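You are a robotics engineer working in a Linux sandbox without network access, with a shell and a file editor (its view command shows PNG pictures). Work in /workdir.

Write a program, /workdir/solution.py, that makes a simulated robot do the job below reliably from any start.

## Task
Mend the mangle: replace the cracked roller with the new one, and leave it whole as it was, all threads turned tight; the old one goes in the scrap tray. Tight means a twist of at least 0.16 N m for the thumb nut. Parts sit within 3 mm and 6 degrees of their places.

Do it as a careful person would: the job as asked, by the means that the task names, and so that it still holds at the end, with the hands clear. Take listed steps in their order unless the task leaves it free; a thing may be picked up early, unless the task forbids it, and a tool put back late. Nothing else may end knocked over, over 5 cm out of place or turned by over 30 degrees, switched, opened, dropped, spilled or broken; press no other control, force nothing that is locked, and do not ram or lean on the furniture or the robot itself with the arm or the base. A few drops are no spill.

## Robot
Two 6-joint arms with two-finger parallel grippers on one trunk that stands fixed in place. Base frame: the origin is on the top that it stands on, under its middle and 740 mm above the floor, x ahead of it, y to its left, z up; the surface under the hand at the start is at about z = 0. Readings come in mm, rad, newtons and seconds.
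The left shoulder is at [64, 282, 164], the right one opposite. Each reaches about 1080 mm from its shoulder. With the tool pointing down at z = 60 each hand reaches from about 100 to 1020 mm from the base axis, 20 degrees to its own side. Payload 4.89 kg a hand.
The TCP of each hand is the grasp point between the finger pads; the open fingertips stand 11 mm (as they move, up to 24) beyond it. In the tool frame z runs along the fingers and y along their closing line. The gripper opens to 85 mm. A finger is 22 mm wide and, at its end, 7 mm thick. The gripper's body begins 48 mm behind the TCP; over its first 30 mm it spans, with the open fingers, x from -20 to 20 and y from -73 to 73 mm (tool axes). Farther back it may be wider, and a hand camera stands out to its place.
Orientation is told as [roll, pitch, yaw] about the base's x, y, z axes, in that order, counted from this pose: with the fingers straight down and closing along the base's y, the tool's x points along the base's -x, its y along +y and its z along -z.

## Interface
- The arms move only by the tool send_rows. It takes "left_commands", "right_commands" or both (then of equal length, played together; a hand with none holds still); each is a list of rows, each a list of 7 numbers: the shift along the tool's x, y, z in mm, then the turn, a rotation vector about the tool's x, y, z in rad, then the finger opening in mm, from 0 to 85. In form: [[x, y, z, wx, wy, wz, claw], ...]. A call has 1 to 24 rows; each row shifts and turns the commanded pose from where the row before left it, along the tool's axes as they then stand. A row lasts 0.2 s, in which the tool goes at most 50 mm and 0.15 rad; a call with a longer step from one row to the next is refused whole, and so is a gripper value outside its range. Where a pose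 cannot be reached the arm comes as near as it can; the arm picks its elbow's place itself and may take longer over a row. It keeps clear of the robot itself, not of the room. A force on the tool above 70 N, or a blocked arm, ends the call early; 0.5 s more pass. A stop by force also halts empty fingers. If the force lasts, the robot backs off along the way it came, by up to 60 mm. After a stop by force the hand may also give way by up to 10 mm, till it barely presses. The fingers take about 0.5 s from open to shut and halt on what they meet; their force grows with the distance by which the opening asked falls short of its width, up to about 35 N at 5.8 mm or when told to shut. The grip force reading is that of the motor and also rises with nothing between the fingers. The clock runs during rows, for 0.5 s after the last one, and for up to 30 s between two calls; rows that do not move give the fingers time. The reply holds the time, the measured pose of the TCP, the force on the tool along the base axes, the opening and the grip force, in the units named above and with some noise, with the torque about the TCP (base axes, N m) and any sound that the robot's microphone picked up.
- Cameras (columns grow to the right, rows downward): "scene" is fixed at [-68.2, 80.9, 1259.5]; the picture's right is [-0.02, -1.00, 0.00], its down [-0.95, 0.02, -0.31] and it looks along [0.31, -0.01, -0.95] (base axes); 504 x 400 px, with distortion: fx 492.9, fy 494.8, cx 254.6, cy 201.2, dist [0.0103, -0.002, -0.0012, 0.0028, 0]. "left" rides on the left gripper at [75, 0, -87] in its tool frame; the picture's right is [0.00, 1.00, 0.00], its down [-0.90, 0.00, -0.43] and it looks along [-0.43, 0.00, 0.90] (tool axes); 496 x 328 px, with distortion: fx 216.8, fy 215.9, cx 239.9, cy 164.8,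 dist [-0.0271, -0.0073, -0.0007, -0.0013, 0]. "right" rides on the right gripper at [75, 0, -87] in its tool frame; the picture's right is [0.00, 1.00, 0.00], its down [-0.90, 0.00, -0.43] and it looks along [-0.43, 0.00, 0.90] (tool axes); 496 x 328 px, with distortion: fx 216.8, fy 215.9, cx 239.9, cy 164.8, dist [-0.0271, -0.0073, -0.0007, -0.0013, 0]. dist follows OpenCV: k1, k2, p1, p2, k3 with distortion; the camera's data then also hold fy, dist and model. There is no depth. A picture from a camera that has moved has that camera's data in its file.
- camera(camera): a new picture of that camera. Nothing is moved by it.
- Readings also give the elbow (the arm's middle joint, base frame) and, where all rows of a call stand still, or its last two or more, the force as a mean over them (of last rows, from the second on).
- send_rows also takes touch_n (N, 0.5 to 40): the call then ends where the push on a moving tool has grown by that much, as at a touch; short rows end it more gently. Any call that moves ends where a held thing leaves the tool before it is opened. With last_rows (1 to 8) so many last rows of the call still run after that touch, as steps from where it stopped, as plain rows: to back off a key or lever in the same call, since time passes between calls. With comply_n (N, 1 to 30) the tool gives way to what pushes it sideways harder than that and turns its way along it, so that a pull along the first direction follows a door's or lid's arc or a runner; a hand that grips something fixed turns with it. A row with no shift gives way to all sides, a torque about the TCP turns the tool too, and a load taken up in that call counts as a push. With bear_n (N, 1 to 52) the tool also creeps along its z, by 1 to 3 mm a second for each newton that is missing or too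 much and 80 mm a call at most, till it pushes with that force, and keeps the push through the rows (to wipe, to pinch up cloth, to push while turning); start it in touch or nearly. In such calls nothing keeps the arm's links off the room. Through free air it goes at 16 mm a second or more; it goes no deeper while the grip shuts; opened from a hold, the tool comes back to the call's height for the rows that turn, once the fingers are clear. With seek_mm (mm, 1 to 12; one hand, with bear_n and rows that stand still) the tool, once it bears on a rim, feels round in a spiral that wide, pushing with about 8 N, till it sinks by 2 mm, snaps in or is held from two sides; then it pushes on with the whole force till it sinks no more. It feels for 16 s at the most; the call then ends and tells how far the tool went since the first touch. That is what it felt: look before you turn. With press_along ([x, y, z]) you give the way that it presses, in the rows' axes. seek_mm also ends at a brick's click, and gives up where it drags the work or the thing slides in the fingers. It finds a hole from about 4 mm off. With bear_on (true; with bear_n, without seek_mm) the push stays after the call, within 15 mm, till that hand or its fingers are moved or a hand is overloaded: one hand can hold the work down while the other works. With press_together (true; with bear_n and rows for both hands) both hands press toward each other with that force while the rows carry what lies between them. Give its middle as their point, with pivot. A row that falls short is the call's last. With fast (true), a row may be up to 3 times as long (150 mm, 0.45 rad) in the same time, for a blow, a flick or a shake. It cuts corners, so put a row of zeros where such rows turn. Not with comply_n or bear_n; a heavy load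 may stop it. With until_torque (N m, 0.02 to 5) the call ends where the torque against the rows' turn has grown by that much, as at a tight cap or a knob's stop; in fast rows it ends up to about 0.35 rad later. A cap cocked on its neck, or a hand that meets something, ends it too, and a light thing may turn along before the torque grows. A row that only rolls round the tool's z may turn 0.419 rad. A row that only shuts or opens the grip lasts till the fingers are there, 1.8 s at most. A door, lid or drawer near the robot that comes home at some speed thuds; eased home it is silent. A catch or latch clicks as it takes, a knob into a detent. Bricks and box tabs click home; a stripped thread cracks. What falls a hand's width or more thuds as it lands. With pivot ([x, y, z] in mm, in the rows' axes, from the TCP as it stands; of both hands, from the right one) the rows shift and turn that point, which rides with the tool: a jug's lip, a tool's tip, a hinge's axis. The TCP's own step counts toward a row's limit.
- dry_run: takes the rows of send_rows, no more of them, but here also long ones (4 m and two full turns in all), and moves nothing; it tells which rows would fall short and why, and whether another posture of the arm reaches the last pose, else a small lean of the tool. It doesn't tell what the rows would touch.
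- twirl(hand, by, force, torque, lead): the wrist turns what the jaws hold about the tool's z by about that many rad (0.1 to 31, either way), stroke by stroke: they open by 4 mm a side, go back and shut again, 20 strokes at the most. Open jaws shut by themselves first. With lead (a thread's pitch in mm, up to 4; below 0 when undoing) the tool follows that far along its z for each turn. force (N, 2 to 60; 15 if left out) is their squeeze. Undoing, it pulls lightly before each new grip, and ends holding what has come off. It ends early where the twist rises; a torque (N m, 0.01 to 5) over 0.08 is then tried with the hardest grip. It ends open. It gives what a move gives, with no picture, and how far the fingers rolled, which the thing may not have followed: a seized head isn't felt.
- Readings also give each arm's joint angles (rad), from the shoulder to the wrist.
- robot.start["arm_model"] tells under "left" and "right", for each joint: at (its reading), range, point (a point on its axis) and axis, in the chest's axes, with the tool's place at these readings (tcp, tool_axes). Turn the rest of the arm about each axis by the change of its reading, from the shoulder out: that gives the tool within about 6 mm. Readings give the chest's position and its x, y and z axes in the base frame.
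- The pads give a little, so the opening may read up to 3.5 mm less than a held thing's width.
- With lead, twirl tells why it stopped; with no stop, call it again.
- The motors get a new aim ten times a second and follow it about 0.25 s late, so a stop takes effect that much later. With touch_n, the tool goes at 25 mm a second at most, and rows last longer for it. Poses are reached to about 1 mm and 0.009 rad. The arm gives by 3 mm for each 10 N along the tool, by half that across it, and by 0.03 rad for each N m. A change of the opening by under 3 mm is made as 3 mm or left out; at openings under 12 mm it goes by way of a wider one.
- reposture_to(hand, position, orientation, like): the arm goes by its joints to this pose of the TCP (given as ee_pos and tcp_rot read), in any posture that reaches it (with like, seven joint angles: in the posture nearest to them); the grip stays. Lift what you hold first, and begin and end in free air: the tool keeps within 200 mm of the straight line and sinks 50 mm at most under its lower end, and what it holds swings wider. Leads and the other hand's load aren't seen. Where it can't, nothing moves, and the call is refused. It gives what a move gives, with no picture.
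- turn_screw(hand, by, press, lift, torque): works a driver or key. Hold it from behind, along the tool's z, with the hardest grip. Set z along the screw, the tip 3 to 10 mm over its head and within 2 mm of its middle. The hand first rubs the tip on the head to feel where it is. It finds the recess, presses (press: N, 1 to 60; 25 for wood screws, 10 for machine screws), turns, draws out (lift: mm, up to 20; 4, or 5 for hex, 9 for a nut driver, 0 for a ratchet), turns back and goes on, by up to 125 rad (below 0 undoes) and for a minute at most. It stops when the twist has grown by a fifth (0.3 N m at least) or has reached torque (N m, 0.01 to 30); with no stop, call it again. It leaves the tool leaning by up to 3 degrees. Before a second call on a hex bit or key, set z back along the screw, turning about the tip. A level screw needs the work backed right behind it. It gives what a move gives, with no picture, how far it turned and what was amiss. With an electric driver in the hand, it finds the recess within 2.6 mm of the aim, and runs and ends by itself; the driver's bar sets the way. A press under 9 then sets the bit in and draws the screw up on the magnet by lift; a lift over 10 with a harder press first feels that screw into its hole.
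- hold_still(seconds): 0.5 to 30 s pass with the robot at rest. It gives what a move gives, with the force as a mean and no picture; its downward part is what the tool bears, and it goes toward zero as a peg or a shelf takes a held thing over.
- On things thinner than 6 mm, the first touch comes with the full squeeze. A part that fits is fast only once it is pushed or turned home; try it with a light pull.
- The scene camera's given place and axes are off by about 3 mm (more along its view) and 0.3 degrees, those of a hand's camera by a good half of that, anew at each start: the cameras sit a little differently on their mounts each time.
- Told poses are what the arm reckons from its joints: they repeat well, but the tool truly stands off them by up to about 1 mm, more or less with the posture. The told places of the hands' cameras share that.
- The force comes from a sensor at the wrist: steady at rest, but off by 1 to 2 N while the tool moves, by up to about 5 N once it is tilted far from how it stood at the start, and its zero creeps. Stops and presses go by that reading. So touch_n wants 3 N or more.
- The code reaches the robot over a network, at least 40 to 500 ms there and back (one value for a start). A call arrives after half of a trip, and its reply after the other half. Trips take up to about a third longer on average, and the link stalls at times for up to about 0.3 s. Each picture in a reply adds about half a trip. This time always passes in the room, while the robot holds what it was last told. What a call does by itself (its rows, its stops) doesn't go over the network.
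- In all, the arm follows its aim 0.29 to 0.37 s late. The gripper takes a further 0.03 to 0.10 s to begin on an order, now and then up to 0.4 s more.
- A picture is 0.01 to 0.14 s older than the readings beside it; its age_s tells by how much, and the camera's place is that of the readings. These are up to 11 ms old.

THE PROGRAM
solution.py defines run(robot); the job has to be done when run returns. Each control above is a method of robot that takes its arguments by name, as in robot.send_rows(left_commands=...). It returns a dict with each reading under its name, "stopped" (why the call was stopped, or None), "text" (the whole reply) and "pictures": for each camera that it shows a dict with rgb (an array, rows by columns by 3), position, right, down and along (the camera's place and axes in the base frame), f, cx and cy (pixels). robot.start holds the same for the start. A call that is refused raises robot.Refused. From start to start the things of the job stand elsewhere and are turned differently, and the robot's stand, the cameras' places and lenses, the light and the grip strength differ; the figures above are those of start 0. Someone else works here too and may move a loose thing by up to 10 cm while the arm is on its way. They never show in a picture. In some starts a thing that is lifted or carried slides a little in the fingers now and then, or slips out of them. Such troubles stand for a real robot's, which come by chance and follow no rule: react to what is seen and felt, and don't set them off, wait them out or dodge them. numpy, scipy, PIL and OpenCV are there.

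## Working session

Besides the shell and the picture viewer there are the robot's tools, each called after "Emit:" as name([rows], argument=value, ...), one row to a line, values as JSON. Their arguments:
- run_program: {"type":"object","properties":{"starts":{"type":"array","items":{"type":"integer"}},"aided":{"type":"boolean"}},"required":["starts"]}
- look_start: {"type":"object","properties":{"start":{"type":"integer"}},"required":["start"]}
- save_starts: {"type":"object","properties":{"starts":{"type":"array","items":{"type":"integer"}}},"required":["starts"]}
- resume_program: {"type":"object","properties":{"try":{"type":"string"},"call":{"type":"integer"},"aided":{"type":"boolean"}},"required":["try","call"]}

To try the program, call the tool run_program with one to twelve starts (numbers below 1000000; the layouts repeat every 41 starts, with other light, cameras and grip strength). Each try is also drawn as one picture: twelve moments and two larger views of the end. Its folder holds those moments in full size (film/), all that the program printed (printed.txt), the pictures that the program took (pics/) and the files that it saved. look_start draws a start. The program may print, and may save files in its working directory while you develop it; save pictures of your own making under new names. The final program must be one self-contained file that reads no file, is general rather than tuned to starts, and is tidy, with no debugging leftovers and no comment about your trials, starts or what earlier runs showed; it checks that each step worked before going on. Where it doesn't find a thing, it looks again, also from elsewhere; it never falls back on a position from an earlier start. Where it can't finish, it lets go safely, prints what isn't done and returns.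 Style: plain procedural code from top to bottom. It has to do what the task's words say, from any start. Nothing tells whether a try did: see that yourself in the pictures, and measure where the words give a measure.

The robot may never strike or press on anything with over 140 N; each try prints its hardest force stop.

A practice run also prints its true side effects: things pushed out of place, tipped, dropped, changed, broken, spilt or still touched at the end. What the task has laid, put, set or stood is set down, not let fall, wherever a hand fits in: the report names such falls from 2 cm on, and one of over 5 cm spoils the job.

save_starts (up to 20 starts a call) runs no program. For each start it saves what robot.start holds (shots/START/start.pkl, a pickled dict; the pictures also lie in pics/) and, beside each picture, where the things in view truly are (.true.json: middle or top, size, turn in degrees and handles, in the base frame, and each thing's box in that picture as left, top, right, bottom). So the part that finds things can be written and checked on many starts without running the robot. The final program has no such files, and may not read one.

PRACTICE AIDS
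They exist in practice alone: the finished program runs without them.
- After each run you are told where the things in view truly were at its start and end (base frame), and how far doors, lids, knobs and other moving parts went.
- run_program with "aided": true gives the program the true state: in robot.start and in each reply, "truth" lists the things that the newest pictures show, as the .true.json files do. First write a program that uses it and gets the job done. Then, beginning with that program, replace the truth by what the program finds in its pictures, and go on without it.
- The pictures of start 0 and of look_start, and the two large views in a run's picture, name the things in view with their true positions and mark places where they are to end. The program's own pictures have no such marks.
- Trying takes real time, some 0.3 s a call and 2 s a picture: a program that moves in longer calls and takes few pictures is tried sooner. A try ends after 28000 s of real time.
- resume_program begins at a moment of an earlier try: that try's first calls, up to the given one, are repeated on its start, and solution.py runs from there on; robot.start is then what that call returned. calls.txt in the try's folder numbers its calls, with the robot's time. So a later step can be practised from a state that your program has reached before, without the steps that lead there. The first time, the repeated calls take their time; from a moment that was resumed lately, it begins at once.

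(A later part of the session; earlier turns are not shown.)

```bash
cd /workdir; cat dev/find.py; cat dev/dbg.py; cat dev/skel.py; cat dev/tl.py
```

```text
# ---------------------------------------------------------------- finding things

UPRIGHT, ON_END, ON_SIDE, UPSIDE_DOWN = np.eye(3), spin(Y * PI / 2), spin(X * PI / 2), spin(X * PI)

# size: the box that holds its colours; rests: the ways it may lie; turns: how many headings are tried.
KINDS = {
    'nut': dict(model=NUT, size=(29, 29, 16), colours=('brass', 'orange', 'glare'),
                rests=(UPRIGHT, UPSIDE_DOWN, ON_SIDE), turns=12),
    'block': dict(model=BLOCK, size=(24, 32, 54), colours=('orange', 'brass', 'black'),
                  rests=(UPRIGHT, ON_END, ON_SIDE), turns=24),
    'yoke': dict(model=YOKE, size=(304, 32, 16), colours=('wood', 'brass', 'glare'), rests=(UPRIGHT, ON_SIDE), turns=45),
    'old roller': dict(model=ROLLER, size=(226, 42, 42), colours=('orange', 'brass'), rests=(UPRIGHT,), turns=21),
    'new roller': dict(model=ROLLER, size=(226, 42, 42), colours=('cream', 'glare'), rests=(UPRIGHT,), turns=21),
    'base': dict(size=(282, 110, 12), colours=('green',), rests=(UPRIGHT,), turns=15),
    'tray': dict(model=TRAY, size=(280, 115, 30), colours=('red',), rests=(UPRIGHT,), turns=15),
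    'cradle': dict(model=CRADLE, size=(140, 60, 26), colours=('wood', 'glare'), rests=(UPRIGHT,), turns=15),
}


def corners(solid):
    centre, R, half = solid
    return centre + (half * np.array(list(np.ndindex(2, 2, 2))) * 2 - half) @ R.T


def shares(view, *colours):
    if 'shares' not in view:
        view['shares'] = colour_shares(view['rgb'])
    return view['free'] * sum(view['shares'][colour] for colour in colours)


def cast(view, pixels, height):
    """Where the rays through these pixels come down to a height."""
    rays = np.c_[(pixels - view['centre']) / view['focal'], np.ones(len(pixels))] @ view['axes'].T
    return (view['position'] + rays * (height - view['position'][2]) / np.minimum(rays[:, 2:], -1e-3))[:, :2]


def table_bounds(views):
    """The lowest and the highest x and y at which the views show the table's top."""
    masks = [cv2.morphologyEx(np.uint8(shares(view, 'table') > 0.5), cv2.MORPH_OPEN, np.ones((9, 9))) for view in views]
    points = np.vstack([cast(view, np.argwhere(mask)[:, ::-1], 0) for view, mask in zip(views, masks)])
    return np.percentile(points, [0.03, 99.97], axis=0)


def colour_layers(view, colours, hidden):
    """Where the colours show, and where they could show: over the table and beside the hidden boxes."""
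    free = view['free'].copy()
    low, high = world['table']
    ground = cast(view, np.argwhere(free >= 0)[:, ::-1], 0).reshape(*free.shape, 2)
    free[(ground[..., 0] > high[0] - 8) | (ground[..., 1] < low[1]) | (ground[..., 1] > high[1])] = 0
    for solid in hidden:
        fill_hull(free, view, corners(solid), 0)
    return np.dstack([free * shares(view, *colours), free])


def colour_score(view, layers, size, rest, places):
    """How well a box at each of these places (x, y, z, yaw) is filled, and not overrun, by the colour."""
    half = np.array(size) / 2
    inner = half - np.minimum(0.3 * half, 5)
    inside = np.stack(np.meshgrid(*[np.linspace(-h, h, int(np.clip(h / 8 + 2, 2, 8))) for h in inner]), -1)
    inside = inside.reshape(-1, 3) @ rest.T
    a, b, c = np.abs(rest) @ half
    top = np.array([point for t in np.linspace(-0.7, 0.7, 5) for sign in (-1, 1)
                    for point in ((t * a, sign * (b + 5), c), (sign * (a + 5), t * b, c))])
    points = np.vstack([inside, top, top * (1, 1, -1)])
    cos, sin = np.cos(places[:, 3:]), np.sin(places[:, 3:])
    turned = np.dstack([cos * points[:, 0] - sin * points[:, 1], sin * points[:, 0] + cos * points[:, 1],
                        np.broadcast_to(points[:, 2], (len(places), len(points)))])
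    values = sample(layers, project(view, places[:, None, :3] + turned))
    filled, seen = values[:, :len(inside)].mean(axis=1).T
    overrun = values[:, len(inside):, 0].reshape(len(places), 2, -1).min(axis=1).mean(axis=1)
    return 2 * filled / (1 + seen) - 0.8 * overrun


def search(view, kind, hidden=(), near=None, radius=150.0, floor=0.0):
    """Rough poses of a kind of thing that rests at the height floor, best first, each with its score."""
    layers = colour_layers(view, kind['colours'], hidden)
    pixels = np.argwhere(layers[..., 0] > 0.5)[:, ::-1]
    found = []
    for rest in kind['rests']:
        half = np.abs(rest) @ kind['size'] / 2
        pitch, height, turn = half[:2].min() / 3, floor + half[2], 2 * PI / kind['turns']
        seeds = cast(view, pixels, height)
        if near is not None:
            seeds = seeds[np.linalg.norm(seeds - near[:2], axis=1) < radius]
        seeds = np.unique((seeds / pitch).round(), axis=0) * pitch
        seeds = seeds[::len(seeds) // 1200 + 1]
        places = np.array([(x, y, height, turn * i) for x, y in seeds for i in range(kind['turns'])])
        scores = colour_score(view, layers, kind['size'], rest, places) if len(seeds) else np.zeros(1)
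        for _ in range(3):
            if scores.max() < 0.2:
                break
            place = places[scores.argmax()]
            scores[np.linalg.norm(places[:, :2] - place[:2], axis=1) < half[:2].max()] = 0
            for shrink in (1.0, 0.7, 0.4, 0.2):
                steps = np.array(list(np.ndindex(5, 5, 1, 5))) - (2, 2, 0, 2)
                tries = place + steps * shrink * (pitch, pitch, 0, turn / 2)
                merit = colour_score(view, layers, kind['size'], rest, tries)
                place = tries[merit > merit.max() - 0.005].mean(axis=0)
            found.append((merit.max(), (place[:3], spin(Z * place[3]) @ rest)))
    return sorted(found, key=lambda entry: -entry[0])


def leaflet_boxes(views):
    """Boxes for the leaflet, a tent of card, from the long line in which its front meets the table."""
    points = []
    for view in views:
        card = np.uint8(colour_layers(view, ('cream', 'glare'), ())[..., 0] > 0.5)
        card = cv2.morphologyEx(card, cv2.MORPH_OPEN, np.ones((5, 5)))
        beside = cv2.dilate(np.uint8(shares(view, 'table') > 0.5), np.ones((3, 3)))
        points.append(cast(view, np.argwhere(card & beside)[:, ::-1], 0))
    points = np.vstack(points + [np.zeros((1, 2))])
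    best = points[:0]
    for yaw in np.arange(-0.7, 0.7, 0.012):
        depth = points @ heading(yaw)[:2]
        for level in np.unique((depth / 4).round()) * 4:
            inliers = points[np.abs(depth - level) < 4]
            if len(inliers) > len(best):
                best, R, front = inliers, spin(Z * yaw), level
    across = np.sort(best @ R[:2, 1])
    across = max(np.split(across, np.flatnonzero(np.diff(across) > 120) + 1), key=len)
    if np.ptp(across) < 250:
        return []
    foot, width = R @ (front, (across[0] + across[-1]) / 2, 0), 420 + abs(420 - np.ptp(across))
    return [box(foot + R @ (70, 0, 131), R @ spin(Y * 0.46), (8, width, 296)),
            box(foot + R @ (162, 0, 133), R, (64, width, 266)), box(foot + R @ (115, 0, 40), R, (150, width, 80))]


import pickle
DBG = {'n': 0, 'last': {}}
say = print


def print(*a):
    with open('log.txt', 'a') as f: say(*a, file=f)


def log(hand, tag=''):
    r = world['reply']; h = hand
    print(f"{r['t']:.0f} {h[0]} {tag}", r[h+'_ee_pos'], r[h+'_tcp_rot'], 'F', force(h).round(1).tolist(), 'T', r[h+'_ft_torque'], 'op', r[h+'_opening'], r[h+'_grip_force'],
          *[l for l in r['text'].split('\n') if 'sound' in l or 'thud' in l or 'heard' in l])


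def keep(reply, camera, tag):
    DBG['n'] += 1
    pic = dict(reply['pictures'][camera])
    pickle.dump((pic, reply.get('truth'), {k: v for k, v in world['reply'].items() if k not in ('pictures', 'truth', 'text', 'arm_model')}), open(f"p{DBG['n']:03d}_{tag}_{camera}.pkl", 'wb'))


def snap(hand, tag):
    r = world['robot'].camera(camera=hand)
    keep(r, hand, tag)
    for t in r['truth']:
        if 'centre' not in t or 'moves' in t: continue
        c = np.array(t['centre'])
        old = DBG['last'].setdefault(t['name'], [])
        if not any(np.linalg.norm(c - o) < 3 for o in old):
            if c[2] < 60 or t['name'] == 'mangle leaflet': print('     seen', tag, t['name'], t['centre'], t['yaw'], t['tilt'], t['foot_top_z'])
            old.append(c)
    world['truth'] = r['truth']
    for t in r['truth']:
        if t['name'] in ('mangle leaflet', 'scrap tray', 'roller cradle', 'new roller', 'scrap'): world[t['name']] = t
    return r['truth']


def nearest(name, p):
    c = [t for t in world['truth'] if t['name'] == name]
    return min(c, key=lambda t: np.linalg.norm(np.array(t['centre']) - p)) if c else None


def inhand(hand, name, tag):
    snap(hand, tag); p, R = measured(hand); t = nearest(name, p)
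    if t is None: print('   inhand none'); return None
    d = R.T @ (np.array(t['centre']) - p)
    print(f"   inhand {tag}", d.round(1), 'yaw', t['yaw'], 'tilt', t['tilt'], 'ft', t['foot_top_z'], 'op', reading(hand, 'opening'))
    return d


def rise(hand, z=TRAVEL_Z):
    p = world['aim'][hand][0]
    if p[2] < z - 1: return move(hand, [p[0], p[1], z])


def travel(hand, p, R, jaw=None, z=TRAVEL_Z):
    if rise(hand, min(z, 280)): raise Stuck('rise')
    if move(hand, [p[0], p[1], max(z, p[2])], R, jaw): raise Stuck('travel')
    if move_exactly(hand, np.array(p, float), R): raise Stuck('down')


def idle(hand):
    s = 1 if hand == 'left' else -1
    rise(hand); p = world['aim'][hand][0]
    move(hand, [380, s * 293, 520], tool_axes(0), 85); move(hand, [380, s * 293, 640])


def put(hand, name, p, R, tag, jaw, z=TRAVEL_Z):
    travel(hand, p + 15 * Z, R, z=z); inhand(hand, name, tag + '_carried')
    move(hand, p - 12 * Z, step=4, touch_n=5); set_jaw(hand, jaw); move(hand, p + 50 * Z); snap(hand, tag + '_put')


def fetch(hand, name, p, yaw, grip_z, jaw, tag, turnmod=PI):
    for k in range(4):
        travel(hand, [p[0], p[1], 200], tool_axes(yaw), jaw, z=TRAVEL_Z if k == 0 else 200); snap(hand, tag + '_far'); t = nearest(name, p)
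        if t is None: raise Stuck('lost')
        p = np.array(t['centre'], float)
        if name != 'thumb nut':
            y = np.radians(t['yaw']); yaw = yaw + (y - yaw + PI / 2) % PI - PI / 2
        g = np.array([p[0], p[1], p[2] + grip_z])
        move_exactly(hand, g + 45 * Z, tool_axes(yaw)); snap(hand, tag + '_near'); t = nearest(name, p)
        if t is None or np.linalg.norm(np.array(t['centre']) - p) > 2: continue
        if move(hand, g, step=5, touch_n=6): move(hand, g + 45 * Z); continue
        set_jaw(hand, 0); log(hand, 'grip ' + tag)
        if reading(hand, 'opening') > 20:
            inhand(hand, name, tag + '_grip'); return yaw
        set_jaw(hand, jaw); move(hand, g + 45 * Z)
    raise Stuck('fetch')


def fit(hand, name, c, R, grip_z, up, tag, jaw, z=TRAVEL_Z):
    g = c + grip_z * Z
    travel(hand, g + up * Z, R, z=z); d = inhand(hand, name, tag + '_over')
    if d is None or np.linalg.norm(d) > 60: raise Stuck('lost ' + tag)
    if abs(d[0]) > 1: g = g - R[:, 0] * d[0]; move_exactly(hand, g + up * Z)
    for k in range(8):
        move(hand, g - 8 * Z, step=5, touch_n=8)
        p, f = measured(hand)[0], force(hand)
        if p[2] - d[2] < c[2] + 2: break
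        send(hand, [[0, 0, 1.5, 0, 0, 0, 0]] + rest(hand)); log(hand, 'bear'); f = force(hand); p = measured(hand)[0]
        g[:2] = p[:2] + 0.5 * f[:2] / max(np.linalg.norm(f[:2]), 1)
        move(hand, [g[0], g[1], p[2] + 1])
    inhand(hand, name, tag + '_in')
    if jaw: set_jaw(hand, jaw); rise(hand, 275); snap(hand, tag + '_done')


def undo(hand, side):
    c = on_mangle(0, side * ROD_V, 235.5)
    travel(hand, c + 25 * Z, tool_axes(0), 46, z=275); snap(hand, 'nutover')
    move_exactly(hand, c); send(hand, roll_rows(2.9 - wrist_roll(hand), 46))
    for k in range(10):
        a = -2.9 - wrist_roll(hand)
        send(hand, rest(hand, 1, 0) + roll_rows(a, 0, a / 2 / PI * THREAD_PITCH) + [[0, 0, -2, 0, 0, 0, 0]] + rest(hand, 2, 0))
        if k > 4: log(hand, f'pull {k}')
        if force(hand)[2] > -2.5: break
        send(hand, [[0, 0, 2, 0, 0, 0, 0]] + rest(hand, 1, 38) + roll_rows(5.8, 38))
    inhand(hand, 'thumb nut', 'nutoff')
    move(hand, measured(hand)[0] + 22 * Z, step=10)


def run(robot):
    world.update(robot=robot, reply=robot.start, jaw={'left': 85, 'right': 85})
    world['aim'] = {h: measured(h) for h in ('left', 'right')}
    world['shoulder'] = {h: np.array(robot.start['chest position']) + robot.start['arm_model'][h]['point'][0] for h in ('left', 'right')}
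    try:
        job()
    except Stuck as e:
        print('STUCK', e); say('STUCK', e)
        for h in ('left', 'right', 'scene'): snap(h, 'stuck')
        print(world['truth'])


def job():
    for h, s in (('left', 1), ('right', -1)):
        move(h, [300, s * 220, 480], tool_axes(0), pause=1); snap(h, 'survey')
        y = nearest('yoke bar', Z)
        if y:
            n = [t['centre'] for t in world['truth'] if 'moves' in t and 0]
            world['origin'] = np.array([round((y['centre'][0] + 2) / 50) * 50 - 1.7, round(y['centre'][1] / 50) * 50, 0.]); world['yaw'] = 0.
    print('origin', world['origin'])
    idle('left'); h = 'right'
    move(h, on_mangle(20, -100, 450), pause=1); snap(h, 'survey2')
    for yaw in (-PI / 2, 0, PI / 2, PI - 0.01):
        R = tool_axes(yaw); p = on_mangle(0, -ROD_V, 270)
        a = arm_posture(h, p, R)
        if abs(a[1]) > 3: continue
        move(h, p, R, pause=2); snap(h, 'calib'); print('model', round(a[0], 3), round(a[1], 3), reading(h, 'joint angles'), wrist_roll(h))
    nr = np.array(world['new roller']['centre']) - world['origin']
    shift = -90 if nr[0] > 60 and nr[1] < 100 else 0
    spots = {'nut-1': (130, -210), 'nut1': (130, -140 + shift * 0.2), 'block-1': (240, -330), 'block1': (140, -75 + shift * 0.1), 'yoke': (240, -140 + shift * 1.6)}
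    if shift: spots['block-1'] = (140, -280 + 20); spots['nut-1'] = (-130, -200); spots['nut1'] = (130, -170); spots['yoke'] = (260, -300)
    Yw = PI / 2
    for side in (-1, 1):
        undo(h, side); put(h, 'thumb nut', on_mangle(*spots[f'nut{side}'], 27), tool_axes(Yw), f'nut{side}', 50, z=275)
    travel(h, on_mangle(0, 0, 270), tool_axes(Yw), 50); snap(h, 'yokeover'); move_exactly(h, on_mangle(0, 0, 218.5)); set_jaw(h, 0); inhand(h, 'yoke bar', 'yoke_grip')
    move(h, on_mangle(0, 0, 265), step=10); put(h, 'yoke bar', on_mangle(*spots['yoke'], 25.5), tool_axes(Yw), 'yoke', 50)
    for side in (-1, 1):
        R = tool_axes(-side * Yw * -1)
        travel(h, on_mangle(0, side * BLOCK_V, 240), R, 46); snap(h, 'blockover'); move_exactly(h, on_mangle(0, side * BLOCK_V, 190)); set_jaw(h, 0); inhand(h, 'bearing block', 'block_grip')
        move(h, on_mangle(0, side * BLOCK_V, 225), step=10); put(h, 'bearing block', on_mangle(*spots[f'block{side}'], 51), tool_axes(Yw), f'block{side}', 50)
    travel(h, on_mangle(0, 0, 200), tool_axes(Yw), 62); snap(h, 'oldover'); move_exactly(h, on_mangle(0, 0, 140)); set_jaw(h, 0); inhand(h, 'cracked roller', 'old_grip')
    move(h, on_mangle(0, 0, 190), step=10); tr = world['scrap']['top']
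    put(h, 'cracked roller', np.array([tr[0], tr[1], 35.]), tool_axes(0), 'old', 60)
    # new roller
    t = world['new roller']; p = np.array(t['centre'], float); best = None
    for hand in ('right', 'left'):
        for flip in (0, PI):
            yaw = np.radians(t['yaw']) + flip; R = tool_axes(yaw); g = p + 10 * Z
            a = arm_posture(hand, g, R); b = arm_posture(hand, g + 250 * Z, R)
            if not a or not b or abs(a[1]) > 2.8: continue
            s = min(gap(a[2], mangle_boxes()), gap(hand_spheres(g, R, 60), mangle_boxes()), gap(b[2], mangle_boxes()))
            print('cand', hand, flip, round(s), round(a[1], 2))
            s = min(s, 30) - abs(a[1]) + (3 if hand == 'left' else 0)
            if best is None or s > best[0]: best = (s, hand, yaw)
    if best is None or best[0] < 0: raise Stuck('no grasp')
    hand = best[1]
    if hand == 'left': idle('right')
    yaw = fetch(hand, 'new roller', p, best[2], 10, 54, 'new')
    fit(hand, 'new roller', on_mangle(0, 0, ROLLER_Z), tool_axes(-Yw if hand == 'left' else Yw), 10, 55, 'new', 60)
    if hand == 'left': idle('left')
    for side in (-1, 1):
        fetch(h, 'bearing block', on_mangle(*spots[f'block{side}'], 27), Yw, 24, 50, f'block{side}')
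        fit(h, 'bearing block', on_mangle(0, side * BLOCK_V, 166), tool_axes(side * Yw), 24, 35, f'block{side}', 46)
    fetch(h, 'yoke bar', on_mangle(*spots['yoke'], 8), Yw, 17.5, 50, 'yoke')
    fit(h, 'yoke bar', on_mangle(0, 0, 201), tool_axes(Yw), 17.5, 46, 'yoke', 46)
    for side in (-1, 1):
        fetch(h, 'thumb nut', on_mangle(*spots[f'nut{side}'], 8), Yw, 19, 50, f'nut{side}')
        fit(h, 'thumb nut', on_mangle(0, side * ROD_V, 225), tool_axes(0), 19, 22, f'nut{side}', 46, z=275)
    idle(h)
# test helpers
import sys,glob,pickle,os,time
src=''.join(open(f'/workdir/dev/{n}.py').read() for n in os.environ.get('SRC','core vis mod').split())
exec(src)
np.set_printoptions(suppress=True,linewidth=200,precision=2)
def nominal_from(s,h):
    world['reply']=s; p,R=measured(h); pic=s['pictures'][h]
    return R.T@(pic['position']-p), R.T@np.column_stack([pic['right'],pic['down'],pic['along']])
NOM=(np.array([75,0,-87.]),Rotation.from_euler('xyz',[-25.49,0,90],degrees=True).as_matrix())
def view_of(rd,pic,h):
    world['reply']=rd; v=make_view(pic,h,measured(h),reading(h,'opening')); v['tool']=measured(h); return v
def load_view(fn):
    pic,tr,rd=pickle.load(open(fn,'rb')); v=view_of(rd,pic,fn.split('_')[-1][:-4]); v['truth']=tr; v['rd']=rd; return v
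def setup(n):
    s=pickle.load(open(f'/workdir/shots/{n}/start.pkl','rb'))
    world['mount']={h:NOM for h in ('left','right')}
    return s
def overlay(view,model,pose,k=4,box=None,gam=0.7,col=(0,255,0),im=None):
    if im is None: im=cv2.resize((255*(view['rgb'][:,:,::-1].clip(0,255)/255.)**gam).astype(np.uint8),None,fx=k,fy=k,interpolation=cv2.INTER_CUBIC)
    p,R=pose; e=seen_edges(model,(view['position']-p)@R); u=project(view,p+e[:,:3]@R.T); fr=sample(view['free'],u)>0.9
    for q,f in zip(u,fr): cv2.circle(im,tuple(((q+0.5)*k-0.5).round().astype(int).clip(-9999,9999).tolist()),1,col if f else (0,0,255),-1)
    if box:
        c=project(view,p); x,y=(c*k).astype(int); im=cv2.copyMakeBorder(im,box,box,box,box,0)
        x=int(np.clip(x,0,im.shape[1]-2*box)); y=int(np.clip(y,0,im.shape[0]-2*box)); im=im[y:y+2*box,x:x+2*box]
    return im
def montage(ims,n,out='/workdir/dev/v.png'):
    ims=list(ims)
    while len(ims)%n: ims.append(ims[0]*0)
    cv2.imwrite(out,np.vstack([np.hstack(ims[i:i+n]) for i in range(0,len(ims),n)]))
def label(im,t):
    im=np.ascontiguousarray(im); cv2.putText(im,t,(4,14),0,0.45,(0,255,255),1); return im
def setup_cal(n):
    s=setup(n%41)
    for h in ('left','right'): calibrate(h,s['pictures'][h])
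    return s
def tpose(t): return np.array(t['centre'],float),spin(Z*np.radians(t['yaw']))
def tnear(v,name,p=None):
    p=v['tool'][0] if p is None else p
    c=[t for t in v['truth'] if t['name']==name]; return min(c,key=lambda t:np.linalg.norm(np.array(t['centre'])-p)) if c else None
```

View /workdir/start0/pics/000_scene.png

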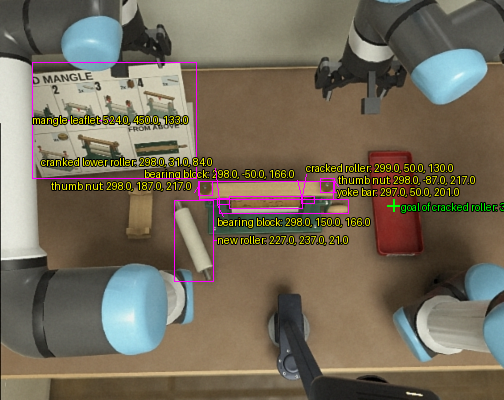

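```bash
cd /workdir; cat dev/t9.py; echo ------; cat dev/t12.py; echo ------; cat dev/t13.py; ls shots/0 shots/0/pics; cat shots/0/pics/*scene*.true.json | head -c 3500
```

```text
import os; os.environ['SRC']='core vis mod find'
exec(open('/workdir/dev/tl.py').read())
import json
IMS=[]
NAMES={'base':'yoke bar','yoke':'yoke bar','new roller':'new roller','tray':'scrap tray','cradle':'roller cradle','leaflet':'mangle leaflet'}
for d in sorted(glob.glob('/workdir/runs/01[56]_start*')):
    n=int(d.split('start')[1]); setup_cal(n)
    vs=[load_view(f) for f in sorted(glob.glob(d+'/p00[12]*'))]
    T={}
    for f in sorted(glob.glob(d+'/p0*.pkl')):
        for t in pickle.load(open(f,'rb'))[1]: T.setdefault(t['name'],t)
    T['scrap tray']=dict(centre=T['scrap']['top'],yaw=T['scrap']['yaw']+90)
    world['table']=table_bounds(vs)
    print(n,'table',(world['table']-T['yoke bar']['centre'][:2]).round().tolist())
    hidden=[]; near=None
    for k in ('base','yoke','tray','leaflet','new roller','cradle'):
        t0=time.time(); out=[]
        if k=='leaflet':
            b=leaflet_boxes(vs); t=T.get(NAMES[k]); hidden+=b; LB=b
            c=b[1][0]-b[1][1]@(66,0,0)
            print('    leaflet',(c-t['centre'] if t else c).round(), round(np.degrees(np.arctan2(b[1][1][1,0],b[1][1][0,0]))-(t['yaw']+90 if t else 0),1), b[1][2][1]*2, round(time.time()-t0,1))
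            continue
        res=[]
        for v in vs[:2]:
            f=search(v,KINDS[k],hidden,floor=193 if k=='yoke' else 0,near=near if k=='yoke' else None,radius=50)
            res+=[(s,p,v) for s,p in f[:1]]
            out.append([round(float(s),2) for s,p in f[:3]])
        if not res: print("    no",k); continue
        s,(p,R),v=max(res,key=lambda r:r[0])
        t=T.get(NAMES[k]); e=p-t['centre'] if t else p; yaw=np.degrees(np.arctan2(R[1,0],R[0,0]))
        if k=='leaflet' and t: e=spin(Z*np.radians(t['yaw'])).T@e
        q,Q,sh=p,R,0
        if 'model' in KINDS[k]: (q,Q),sh=fit_pose([v],KINDS[k]['model'],(p,R),np.array([8,8,8 if k=='new roller' else 1,0,0,0.1]))
        if k in('new roller','cradle'): print('   ',k,out,e.round(0),round((yaw-t['yaw']+90)%180-90,1) if t else None,'fit',(q-t['centre'] if t else q).round(1),round(sh,2),round(time.time()-t0,1))
        if k=='base': near=p
        if k=='yoke': q=np.array(t['centre'],float); world['origin']=q*[1,1,0]; world['yaw']=0; hidden+=mangle_boxes()[1:]+[box(q+8*Z,Q,(310,36,34))]
        if k=='leaflet': hidden.append(box(q+98*Q[:,2],Q,(430,10,300)))
        if k=='new roller': hidden.append(box(q,Q,(168,42,42)))

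    for v in vs:
        im=np.ascontiguousarray((255*(v['rgb'][:,:,::-1].clip(0,255)/255.)**0.8).astype(np.uint8))
        for b in LB[:1]:
            cv2.polylines(im,[cv2.convexHull(project(v,corners(b)).round().astype(np.int32))],True,(255,0,255),1)
        IMS.append(label(im[::-1,::-1],str(n)))
montage(IMS[:16],4)
------
import os; os.environ['SRC']='core vis mod find'
exec(open('/workdir/dev/tl.py').read())
from collections import defaultdict
NM={'new':('new roller','new roller'),'block':('block','bearing block'),'yoke':('yoke','yoke bar'),'nut':('nut','thumb nut')}
def slack_for(R,xy,z,tilt,yaw):
    return np.r_[np.abs(R.T)@(xy,xy,z),np.abs(R.T)@(tilt,tilt,yaw)]
res=defaultdict(list)
for d in sorted(glob.glob('/workdir/runs/01[56]_start*'))[int(sys.argv[1])::2]:
    n=int(d.split('start')[1]); setup_cal(n)
    world['table']=table_bounds([load_view(f) for f in sorted(glob.glob(d+'/p00[12]*'))])
    fs=sorted(glob.glob(d+'/p*.pkl'))
    for f,g in zip(fs,fs[1:]):
        if '_far_' not in f or '_near_' not in g: continue
        tag=f.split('/')[-1].split('_')[1].rstrip('-1'); k,name=NM[tag]; K=KINDS[k]
        v,w=load_view(f),load_view(g); t=tnear(v,name); tw=tnear(w,name)
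        if t is None or tw is None: continue
        c=np.array(t['centre'],float); t0=time.time()
        hidden=[box(o['centre'],spin(Z*np.radians(o['yaw'])),np.array(o['size'])+4) for o in v['truth'] if o is not t and 'size' in o and 'centre' in o and o['name'] in ('bearing block','yoke bar','thumb nut','cracked roller','mangle leaflet')]
        found=search(v,K,hidden,near=c,radius=130); out=[]
        for s,pose in found[:5]:
            if s<0.35: continue
            q,sh=fit_pose([v],K['model'],pose,slack_for(pose[1],6,6 if k=='new roller' else 2,0.01,0.3),(6,5,4,3,2,2))
            out.append((s,sh,q))
        if not out: print(n,k,'NONE',found[:1]); continue
        s,sh,q=max(out,key=lambda o:o[0]+o[1])
        q2,sh2=fit_pose([v,w],K['model'],q,slack_for(q[1],3,6,0.02,0.1))
        _,shw=fit_pose([w],K['model'],q2,np.zeros(6),(2,))
        print(n,k,' '.join(f"{o[0]:.2f}/{o[1]:.2f}/{o[2][1][2,2]:.0f}" for o in out),'| up',round(q[1][2,2]),(q[0]-c).round(1),'both',(q2[0]-tw['centre']).round(1),round(sh2,2),round(shw,2),round((np.degrees(np.arctan2(q2[1][1,0],q2[1][0,0]))-t['yaw']+90)%180-90,1) if k!='nut' else '',round(time.time()-t0,1))
------
import os; os.environ['SRC']='core vis mod find'
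exec(open('/workdir/dev/tl.py').read())
DISC=shape(drums=[(2*Z,Z,14.8,12)])
NM={'new':('new roller','new roller',10),'block':('block','bearing block',24),'yoke':('yoke','yoke bar',17.5),'nut':('nut','thumb nut',19)}
for d in sorted(glob.glob('/workdir/runs/01[56]_start*'))[int(sys.argv[1])::2]:
    n=int(d.split('start')[1]); setup_cal(n)
    fs=sorted(glob.glob(d+'/p*.pkl'))
    cal=[load_view(f) for f in fs if '_calib_' in f]; v=load_view([f for f in fs if 'nutover' in f][0])
    c=v['tool'][0]*[1,1,0]+217*Z
    ref,sh=fit_pose(cal,DISC,(c,np.eye(3)),np.array([3,3,3,0,0,0]))
    a,sa=fit_pose([v],DISC,(c,np.eye(3)),np.array([3,3,0,0,0,0]))
    b,sb=fit_pose([v],DISC,(c,np.eye(3)),np.array([3,3,3,0,0,0]))
    e,se=fit_pose([v,cal[0]],DISC,(c,np.eye(3)),np.array([3,3,3,0,0,0]))
    # basin
    ok=[np.linalg.norm(fit_pose([v],DISC,(c+(dx,dy,0),np.eye(3)),np.array([5,5,0,0,0,0]),(8,6,4,3,2,2))[0][0]-a[0])<0.5 for dx,dy in ((4,0),(-4,0),(0,4),(0,-4),(0,7),(0,-7))]
    print(n,'rod ref',(ref[0]-c).round(1),round(sh,2),'fixz',(a[0]-ref[0]).round(1),round(sa,2),'free',(b[0]-ref[0]).round(1),'two',(e[0]-ref[0]).round(1),''.join('+' if o else '-' for o in ok))
    for f in fs:
        if '_over_' not in f and '_in_' not in f: continue
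        tag=f.split('/')[-1].split('_')[1].rstrip('-1'); k,name,dz=NM[tag]; K=KINDS[k]
        v=load_view(f); t=tnear(v,name); p,R=v['tool']
        if t is None or np.linalg.norm(t['centre']-p)>60: continue
        long=k in('yoke','new roller'); turn=np.diag([-1.,1,-1])
        sl=np.array([0 if long else 2,0.5,4,0.01,0.05,0 if k=='nut' else 0.01])
        rs=[fit_pose([v],K['model'],(p+R@(0,0,dz+s),R@turn),sl) for s in (0,5,10,15,20)]
        (q,Q),sh=max(rs,key=lambda r:r[1])
        print(n,k.replace(' ',''),'in' if '_in_' in f else 'over','slide',round((R.T@(t['centre']-p))[2]-dz,1),'err',(R.T@(q-t['centre'])).round(1),'rot',np.degrees(Rotation.from_matrix((R@turn).T@Q).as_rotvec()).round(1),[round(r[1],2) for r in rs].__repr__().replace('np.float64',''))
shots/0:
pics
start.pkl

shots/0/pics:
000_left.json
000_left.png
000_left.true.json
000_right.json
000_right.png
000_right.true.json
000_scene.json
000_scene.png
000_scene.true.json
{"time_s": 0.0, "things": [{"name": "new roller", "centre": [227.0, 237.0, 21.0], "size": [228.0, 42.0, 42.0], "yaw": 23.0, "tilt": 0, "foot_top_z": [0.0, 42.0], "box": [174, 200, 213, 281]}, {"name": "bearing block", "centre": [298.0, 150.0, 166.0], "size": [25.0, 32.0, 54.0], "yaw": -90.0, "tilt": 2, "foot_top_z": [139.0, 193.0], "box": [217, 198, 229, 204]}, {"name": "bearing block", "centre": [298.0, -50.0, 166.0], "size": [25.0, 32.0, 54.0], "yaw": -90.0, "tilt": 2, "foot_top_z": [139.0, 193.0], "box": [301, 196, 314, 203]}, {"name": "yoke bar", "centre": [297.0, 50.0, 201.0], "size": [304.0, 32.0, 16.0], "yaw": -90.0, "tilt": 2, "foot_top_z": [193.0, 209.0], "box": [199, 181, 333, 199]}, {"name": "thumb nut", "centre": [298.0, 187.0, 217.0], "size": [30.0, 30.0, 16.0], "yaw": -90.0, "tilt": 0, "foot_top_z": [209.0, 225.0], "box":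 [198, 181, 212, 195]}, {"name": "thumb nut", "centre": [298.0, -87.0, 217.0], "size": [30.0, 30.0, 16.0], "yaw": -90.0, "tilt": 0, "foot_top_z": [209.0, 225.0], "box": [320, 178, 334, 192]}, {"name": "cracked roller", "centre": [299.0, 50.0, 130.0], "size": [228.0, 42.0, 42.0], "yaw": -90.0, "tilt": 1, "foot_top_z": [109.0, 152.0], "box": [229, 196, 302, 208]}, {"name": "scrap", "top": [318.0, -295.0, 4.0], "size": [109.0, 274.0], "yaw": -90.0}, {"name": "mangle leaflet", "centre": [524.0, 450.0, 133.0], "size": [420.0, 193.0, 265.0], "yaw": -86.0, "tilt": 0, "foot_top_z": [0.0, 265.0], "box": [32, 62, 196, 178]}, {"name": "cranked lower roller", "centre": [298.0, 31.0, 84.0], "moves": "turns", "axis": [0.0, -1.0, 0.0], "pivot": [298.0, 50.0, 88.0], "now": 0.0, "shut_open": [0.0, 360.0], "box": [219, 199, 348, 213]}]}
```

```bash
cd /workdir; ls runs; ls runs/016_start2 | head -100; cat runs/016_start2/log.txt | head -150
```

```text
002_start1
005_start0
006_start0
007_start0
008_start0
009_start0
010_start0
011_start0
012_start0
015_start1
015_start14
015_start33
015_start5
016_start10
016_start11
016_start12
016_start13
016_start15
016_start17
016_start19
016_start2
016_start3
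016_start4
016_start6
016_start8
calls.txt
film
film.png
log.txt
p001_survey_left.pkl
p002_survey_right.pkl
p003_survey2_right.pkl
p004_calib_right.pkl
p005_calib_right.pkl
p006_calib_right.pkl
p007_calib_right.pkl
p008_nutover_right.pkl
p009_nutoff_right.pkl
p010_nut-1_carried_right.pkl
p011_nut-1_put_right.pkl
p012_nutover_right.pkl
p013_nutoff_right.pkl
p014_nut1_carried_right.pkl
p015_nut1_put_right.pkl
p016_yokeover_right.pkl
p017_yoke_grip_right.pkl
p018_yoke_carried_right.pkl
p019_yoke_put_right.pkl
p020_blockover_right.pkl
p021_block_grip_right.pkl
p022_block-1_carried_right.pkl
p023_block-1_put_right.pkl
p024_blockover_right.pkl
p025_block_grip_right.pkl
p026_block1_carried_right.pkl
p027_block1_put_right.pkl
p028_oldover_right.pkl
p029_old_grip_right.pkl
p030_old_carried_right.pkl
p031_old_put_right.pkl
p032_new_far_left.pkl
p033_new_near_left.pkl
p034_new_grip_left.pkl
p035_new_over_left.pkl
p036_new_in_left.pkl
p037_new_done_left.pkl
p038_block-1_far_right.pkl
p039_block-1_near_right.pkl
p040_block-1_grip_right.pkl
p041_block-1_over_right.pkl
p042_block-1_in_right.pkl
p043_block-1_done_right.pkl
p044_block1_far_right.pkl
p045_block1_near_right.pkl
p046_block1_grip_right.pkl
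p047_block1_over_right.pkl
p048_block1_in_right.pkl
p049_block1_done_right.pkl
p050_yoke_far_right.pkl
p051_yoke_near_right.pkl
p052_yoke_grip_right.pkl
p053_yoke_over_right.pkl
p054_yoke_in_right.pkl
p055_yoke_done_right.pkl
p056_nut-1_far_right.pkl
p057_nut-1_near_right.pkl
p058_nut-1_grip_right.pkl
p059_nut-1_over_right.pkl
p060_nut-1_in_right.pkl
p061_nut-1_done_right.pkl
p062_nut1_far_right.pkl
p063_nut1_near_right.pkl
p064_nut1_grip_right.pkl
p065_nut1_over_right.pkl
p066_nut1_in_right.pkl
p067_nut1_done_right.pkl
pics
printed.txt
solution.py
     seen survey new roller [443.0, 188.0, 21.0] 173.0 0 [0.0, 42.0]
origin [348.3   0.    0. ]
     seen calib scrap tray [368.0, -345.0, 15.0] -90.0 0 [0.0, 30.0]
model 0.438 2.009 [0.436, -0.251, 0.0, 1.986, 1.733, 1.569, 2.005] 2.005
model 0.438 0.438 [0.438, -0.251, 0.0, 1.986, 1.735, 1.571, 0.44] 0.44
model 0.438 -1.133 [0.438, -0.25, 0.0, 1.986, 1.735, 1.571, -1.136] -1.136
model 0.438 -2.694 [0.44, -0.25, 0.0, 1.984, 1.733, 1.574, -2.693] -2.693
85 r pull 5 [347.9, -136.8, 243.7] [0.0, -0.002, -2.941] F [-2.9, 2.3, -4.1] T [0.02, -0.15, -0.02] op 28.1 43.8
94 r pull 6 [348.1, -136.8, 247.1] [0.0, -0.001, -2.948] F [-0.2, -0.2, -0.3] T [0.06, 0.0, -0.01] op 30.0 43.1
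   inhand nutoff [-0.1  0.2 20.1] yaw 97.0 tilt 0 ft [219.0, 236.0] op 30.0
     seen nut-1_carried thumb nut [478.0, -210.0, 23.0] -4.0 0 [15.0, 31.0]
   inhand nut-1_carried [ 0.6  0.4 19. ] yaw -4.0 tilt 0 ft [15.0, 31.0] op 30.0
107 r STOP stopped in row 6 (right hand): the force on the tool changed by as much as was asked; the commanded  [478.0, -210.2, 27.3] [0.002, 0.005, 1.576] F [-0.5, 0.4, 1.4] T [0.0, -0.08, 0.0] op 30.0 44.2
     seen nut-1_put thumb nut [478.0, -211.0, 8.0] -4.0 0 [0.0, 16.0]
     seen nutover roller cradle [358.0, 330.0, 13.0] 0.0 0 [0.0, 26.0]
     seen nutover mangle leaflet [677.0, 340.0, 133.0] -90.0 0 [0.0, 265.0]
172 r pull 5 [348.2, 137.7, 243.9] [0.002, 0.0, -2.506] F [-0.4, 1.0, -4.7] T [-0.03, -0.08, 0.0] op 29.7 43.5
181 r pull 6 [348.2, 137.6, 246.4] [0.0, -0.005, -2.496] F [-2.0, -1.6, -1.0] T [-0.06, 0.1, -0.01] op 28.1 43.9
   inhand nutoff [-0.4  0.4 19.4] yaw 106.0 tilt 0 ft [219.0, 235.0] op 28.1
     seen nut1_carried thumb nut [478.0, -141.0, 22.0] -22.0 0 [14.0, 30.0]
   inhand nut1_carried [ 0.9  0.2 20. ] yaw -22.0 tilt 0 ft [14.0, 30.0] op 28.1
196 r STOP stopped in row 6 (right hand): the force on the tool changed by as much as was asked; the commanded  [478.0, -140.1, 27.8] [0.0, -0.006, 1.566] F [-0.1, 0.6, 1.4] T [-0.08, -0.01, 0.01] op 28.1 43.5
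     seen nut1_put thumb nut [478.0, -141.0, 8.0] -22.0 0 [0.0, 16.0]
   inhand yoke_grip [-0.5  0.  17.4] yaw -90.0 tilt 1 ft [193.0, 209.0] op 32.0
     seen yoke_carried yoke bar [589.0, -140.0, 24.0] -90.0 1 [15.0, 32.0]
   inhand yoke_carried [-0.3  0.1 17.2] yaw -90.0 tilt 1 ft [15.0, 32.0] op 32.0
227 r STOP stopped in row 7 (right hand): the force on the tool changed by as much as was asked; the commanded  [588.4, -139.8, 25.3] [0.002, 0.005, 1.569] F [-0.2, 0.1, 1.2] T [0.02, -0.04, 0.0] op 32.0 43.6
     seen yoke_put yoke bar [588.0, -140.0, 8.0] -90.0 0 [0.0, 16.0]
   inhand block_grip [-0.1 -0.6 24.2] yaw -90.0 tilt 1 ft [139.0, 193.0] op 32.0
     seen block-1_carried bearing block [587.0, -331.0, 37.0] 90.0 0 [10.0, 64.0]
   inhand block-1_carried [ 0.9  0.2 29.7] yaw 90.0 tilt 0 ft [10.0, 64.0] op 32.0
261 r STOP stopped in row 5 (right hand): the force on the tool changed by as much as was asked; the commanded  [588.0, -329.5, 56.7] [0.0, 0.002, 1.578] F [-0.4, -0.8, 0.9] T [0.11, -0.11, 0.0] op 32.0 44.2
     seen block-1_put bearing block [588.0, -330.0, 27.0] 90.0 0 [0.0, 54.0]
   inhand block_grip [ 0.  -0.1 24.8] yaw -90.0 tilt 1 ft [139.0, 193.0] op 32.0
     seen block1_carried bearing block [489.0, -76.0, 42.0] -90.0 1 [15.0, 69.0]
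   inhand block1_carried [ 0.4 -0.7 24.6] yaw -90.0 tilt 1 ft [15.0, 69.0] op 32.0
293 r STOP stopped in row 6 (right hand): the force on the tool changed by as much as was asked; the commanded  [488.3, -75.6, 51.9] [0.0, 0.002, 1.578] F [0.2, 0.5, 1.0] T [-0.05, -0.02, 0.0] op 32.0 44.3
     seen block1_put bearing block [488.0, -75.0, 27.0] -90.0 0 [0.0, 54.0]
   inhand old_grip [-0.1 -0.4 10.2] yaw -90.0 tilt 3 ft [108.0, 152.0] op 41.6
     seen old_carried cracked roller [369.0, -345.0, 39.0] 180.0 3 [16.0, 62.0]
   inhand old_carried [-0.4 -0.4 10.8] yaw 180.0 tilt 3 ft [16.0, 62.0] op 41.6
324 r STOP stopped in row 6 (right hand): the force on the tool changed by as much as was asked; the commanded  [368.3, -345.1, 35.4] [0.0, -0.005, -0.009] F [-1.1, -0.6, -2.7] T [0.12, -0.15, 0.0] op 41.6 43.9
     seen old_put cracked roller [368.0, -351.0, 25.0] 180.0 18 [-1.0, 52.0]
cand right 0 6 -2.2
cand right 3.141592653589793 6 0.94
cand left 3.141592653589793 22 -0.12
350 l grip new [442.2, 188.2, 31.8] [-0.002, -0.002, -0.118] F [-1.2, 0.9, 1.1] T [-0.07, 0.32, 0.0] op 41.6 43.9
   inhand new_grip [-0.8 -0.1 10.8] yaw 173.0 tilt 0 ft [0.0, 42.0] op 41.6
   inhand new_over [-0.5  0.3 11.2] yaw 90.0 tilt 0 ft [163.0, 206.0] op 41.6
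364 l STOP stopped in row 13 (left hand): the force on the tool changed by as much as was asked; the commanded  [348.3, 0.1, 140.8] [0.002, -0.004, -1.567] F [-0.6, 0.3, -3.0] T [0.05, -0.09, 0.01] op 41.6 43.5
   inhand new_in [-0.1 -0.3 10.8] yaw 90.0 tilt 1 ft [109.0, 151.0] op 41.6
391 r grip block-1 [587.4, -329.9, 51.4] [0.005, -0.003, 1.571] F [0.4, -0.1, 0.6] T [0.04, 0.03, 0.0] op 32.0 43.7
   inhand block-1_grip [ 1.2  0.3 24.4] yaw 90.0 tilt 1 ft [0.0, 54.0] op 32.0
   inhand block-1_over [-0.4 -0.6 32.6] yaw -90.0 tilt 1 ft [166.0, 220.0] op 32.0
406 r STOP stopped in row 8 (right hand): the force on the tool changed by as much as was asked; the commanded  [348.5, -99.3, 198.5] [0.002, -0.011, -1.569] F [-0.3, 0.3, 1.4] T [-0.02, -0.02, 0.01] op 32.0 43.9
   inhand block-1_in [-0.3 -0.6 32.5] yaw -90.0 tilt 1 ft [139.0, 193.0] op 32.0
429 r grip block1 [487.6, -75.5, 51.0] [0.004, -0.004, 1.565] F [-0.6, 0.3, 0.4] T [-0.07, -0.02, -0.01] op 32.0 44.2
   inhand block1_grip [-0.4 -0.5 24. ] yaw -91.0 tilt 0 ft [0.0, 54.0] op 32.0
   inhand block1_over [ 0.7  0.1 24.2] yaw -90.0 tilt 1 ft [174.0, 229.0] op 32.0
441 r STOP stopped in row 9 (right hand): the force on the tool changed by as much as was asked; the commanded  [348.6, 100.5, 189.9] [0.007, -0.002, 1.575] F [-0.3, -0.2, 1.3] T [0.01, -0.06, 0.0] op 32.0 44.0
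   inhand block1_in [ 0.5 -0.6 23.9] yaw -90.0 tilt 1 ft [139.0, 193.0] op 32.0
463 r grip yoke [587.8, -140.2, 25.7] [-0.001, 0.0, 1.565] F [0.2, -0.0, 0.8] T [0.04, 0.07, 0.01] op 32.0 43.6
   inhand yoke_grip [-0.2 -0.2 17.7] yaw -90.0 tilt 0 ft [0.0, 16.0] op 32.0
   inhand yoke_over [-0.8 -0.1 17.9] yaw -90.0 tilt 0 ft [239.0, 255.0] op 32.0
476 r STOP stopped in row 11 (right hand): the force on the tool changed by as much as was asked; the commanded [348.2, 0.3, 219.1] [0.0, 0.002, 1.566] F [0.0, -0.5, 1.4] T [0.02, 0.03, 0.02] op 32.0 44.3
   inhand yoke_in [-0.7  0.2 18.1] yaw -90.0 tilt 0 ft [193.0, 209.0] op 32.0
495 r grip nut-1 [478.0, -210.9, 26.7] [0.002, 0.0, 1.568] F [-0.4, -0.0, 0.6] T [0.02, -0.03, 0.0] op 30.0 43.3
   inhand nut-1_grip [ 0.1 -0.  18.7] yaw -4.0 tilt 0 ft [0.0, 16.0] op 30.0
   inhand nut-1_over [-0.4 -0.1 18.9] yaw -94.0 tilt 0 ft [239.0, 255.0] op 30.0
507 r STOP stopped in row 6 (right hand): the force on the tool changed by as much as was asked; the commanded  [347.7, -136.6, 243.9] [-0.002, 0.0, 0.004] F [-0.8, -0.1, 1.3] T [0.06, -0.02, 0.01] op 30.0 44.1
   inhand nut-1_in [-0.3 -0.4 18.9] yaw -94.0 tilt 0 ft [217.0, 233.0] op 30.0
529 r grip nut1 [477.5, -141.1, 27.1] [0.003, -0.007, 1.574] F [-1.0, -0.3, 0.4] T [0.07, -0.12, -0.01] op 27.7 43.6
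   inhand nut1_grip [ 0.   0.4 19.1] yaw -22.0 tilt 0 ft [0.0, 16.0] op 27.7
   inhand nut1_over [-0.6 -0.5 18.5] yaw -112.0 tilt 1 ft [240.0, 256.0] op 27.7
541 r STOP stopped in row 7 (right hand): the force on the tool changed by as much as was asked; the commanded  [347.6, 137.5, 243.8] [0.002, 0.005, 0.0] F [-0.9, 0.7, 1.3] T [-0.03, -0.08, 0.01] op 27.7 43.4
   inhand nut1_in [-0.5 -0.5 18.8] yaw -112.0 tilt 0 ft [217.0, 233.0] op 27.7
```

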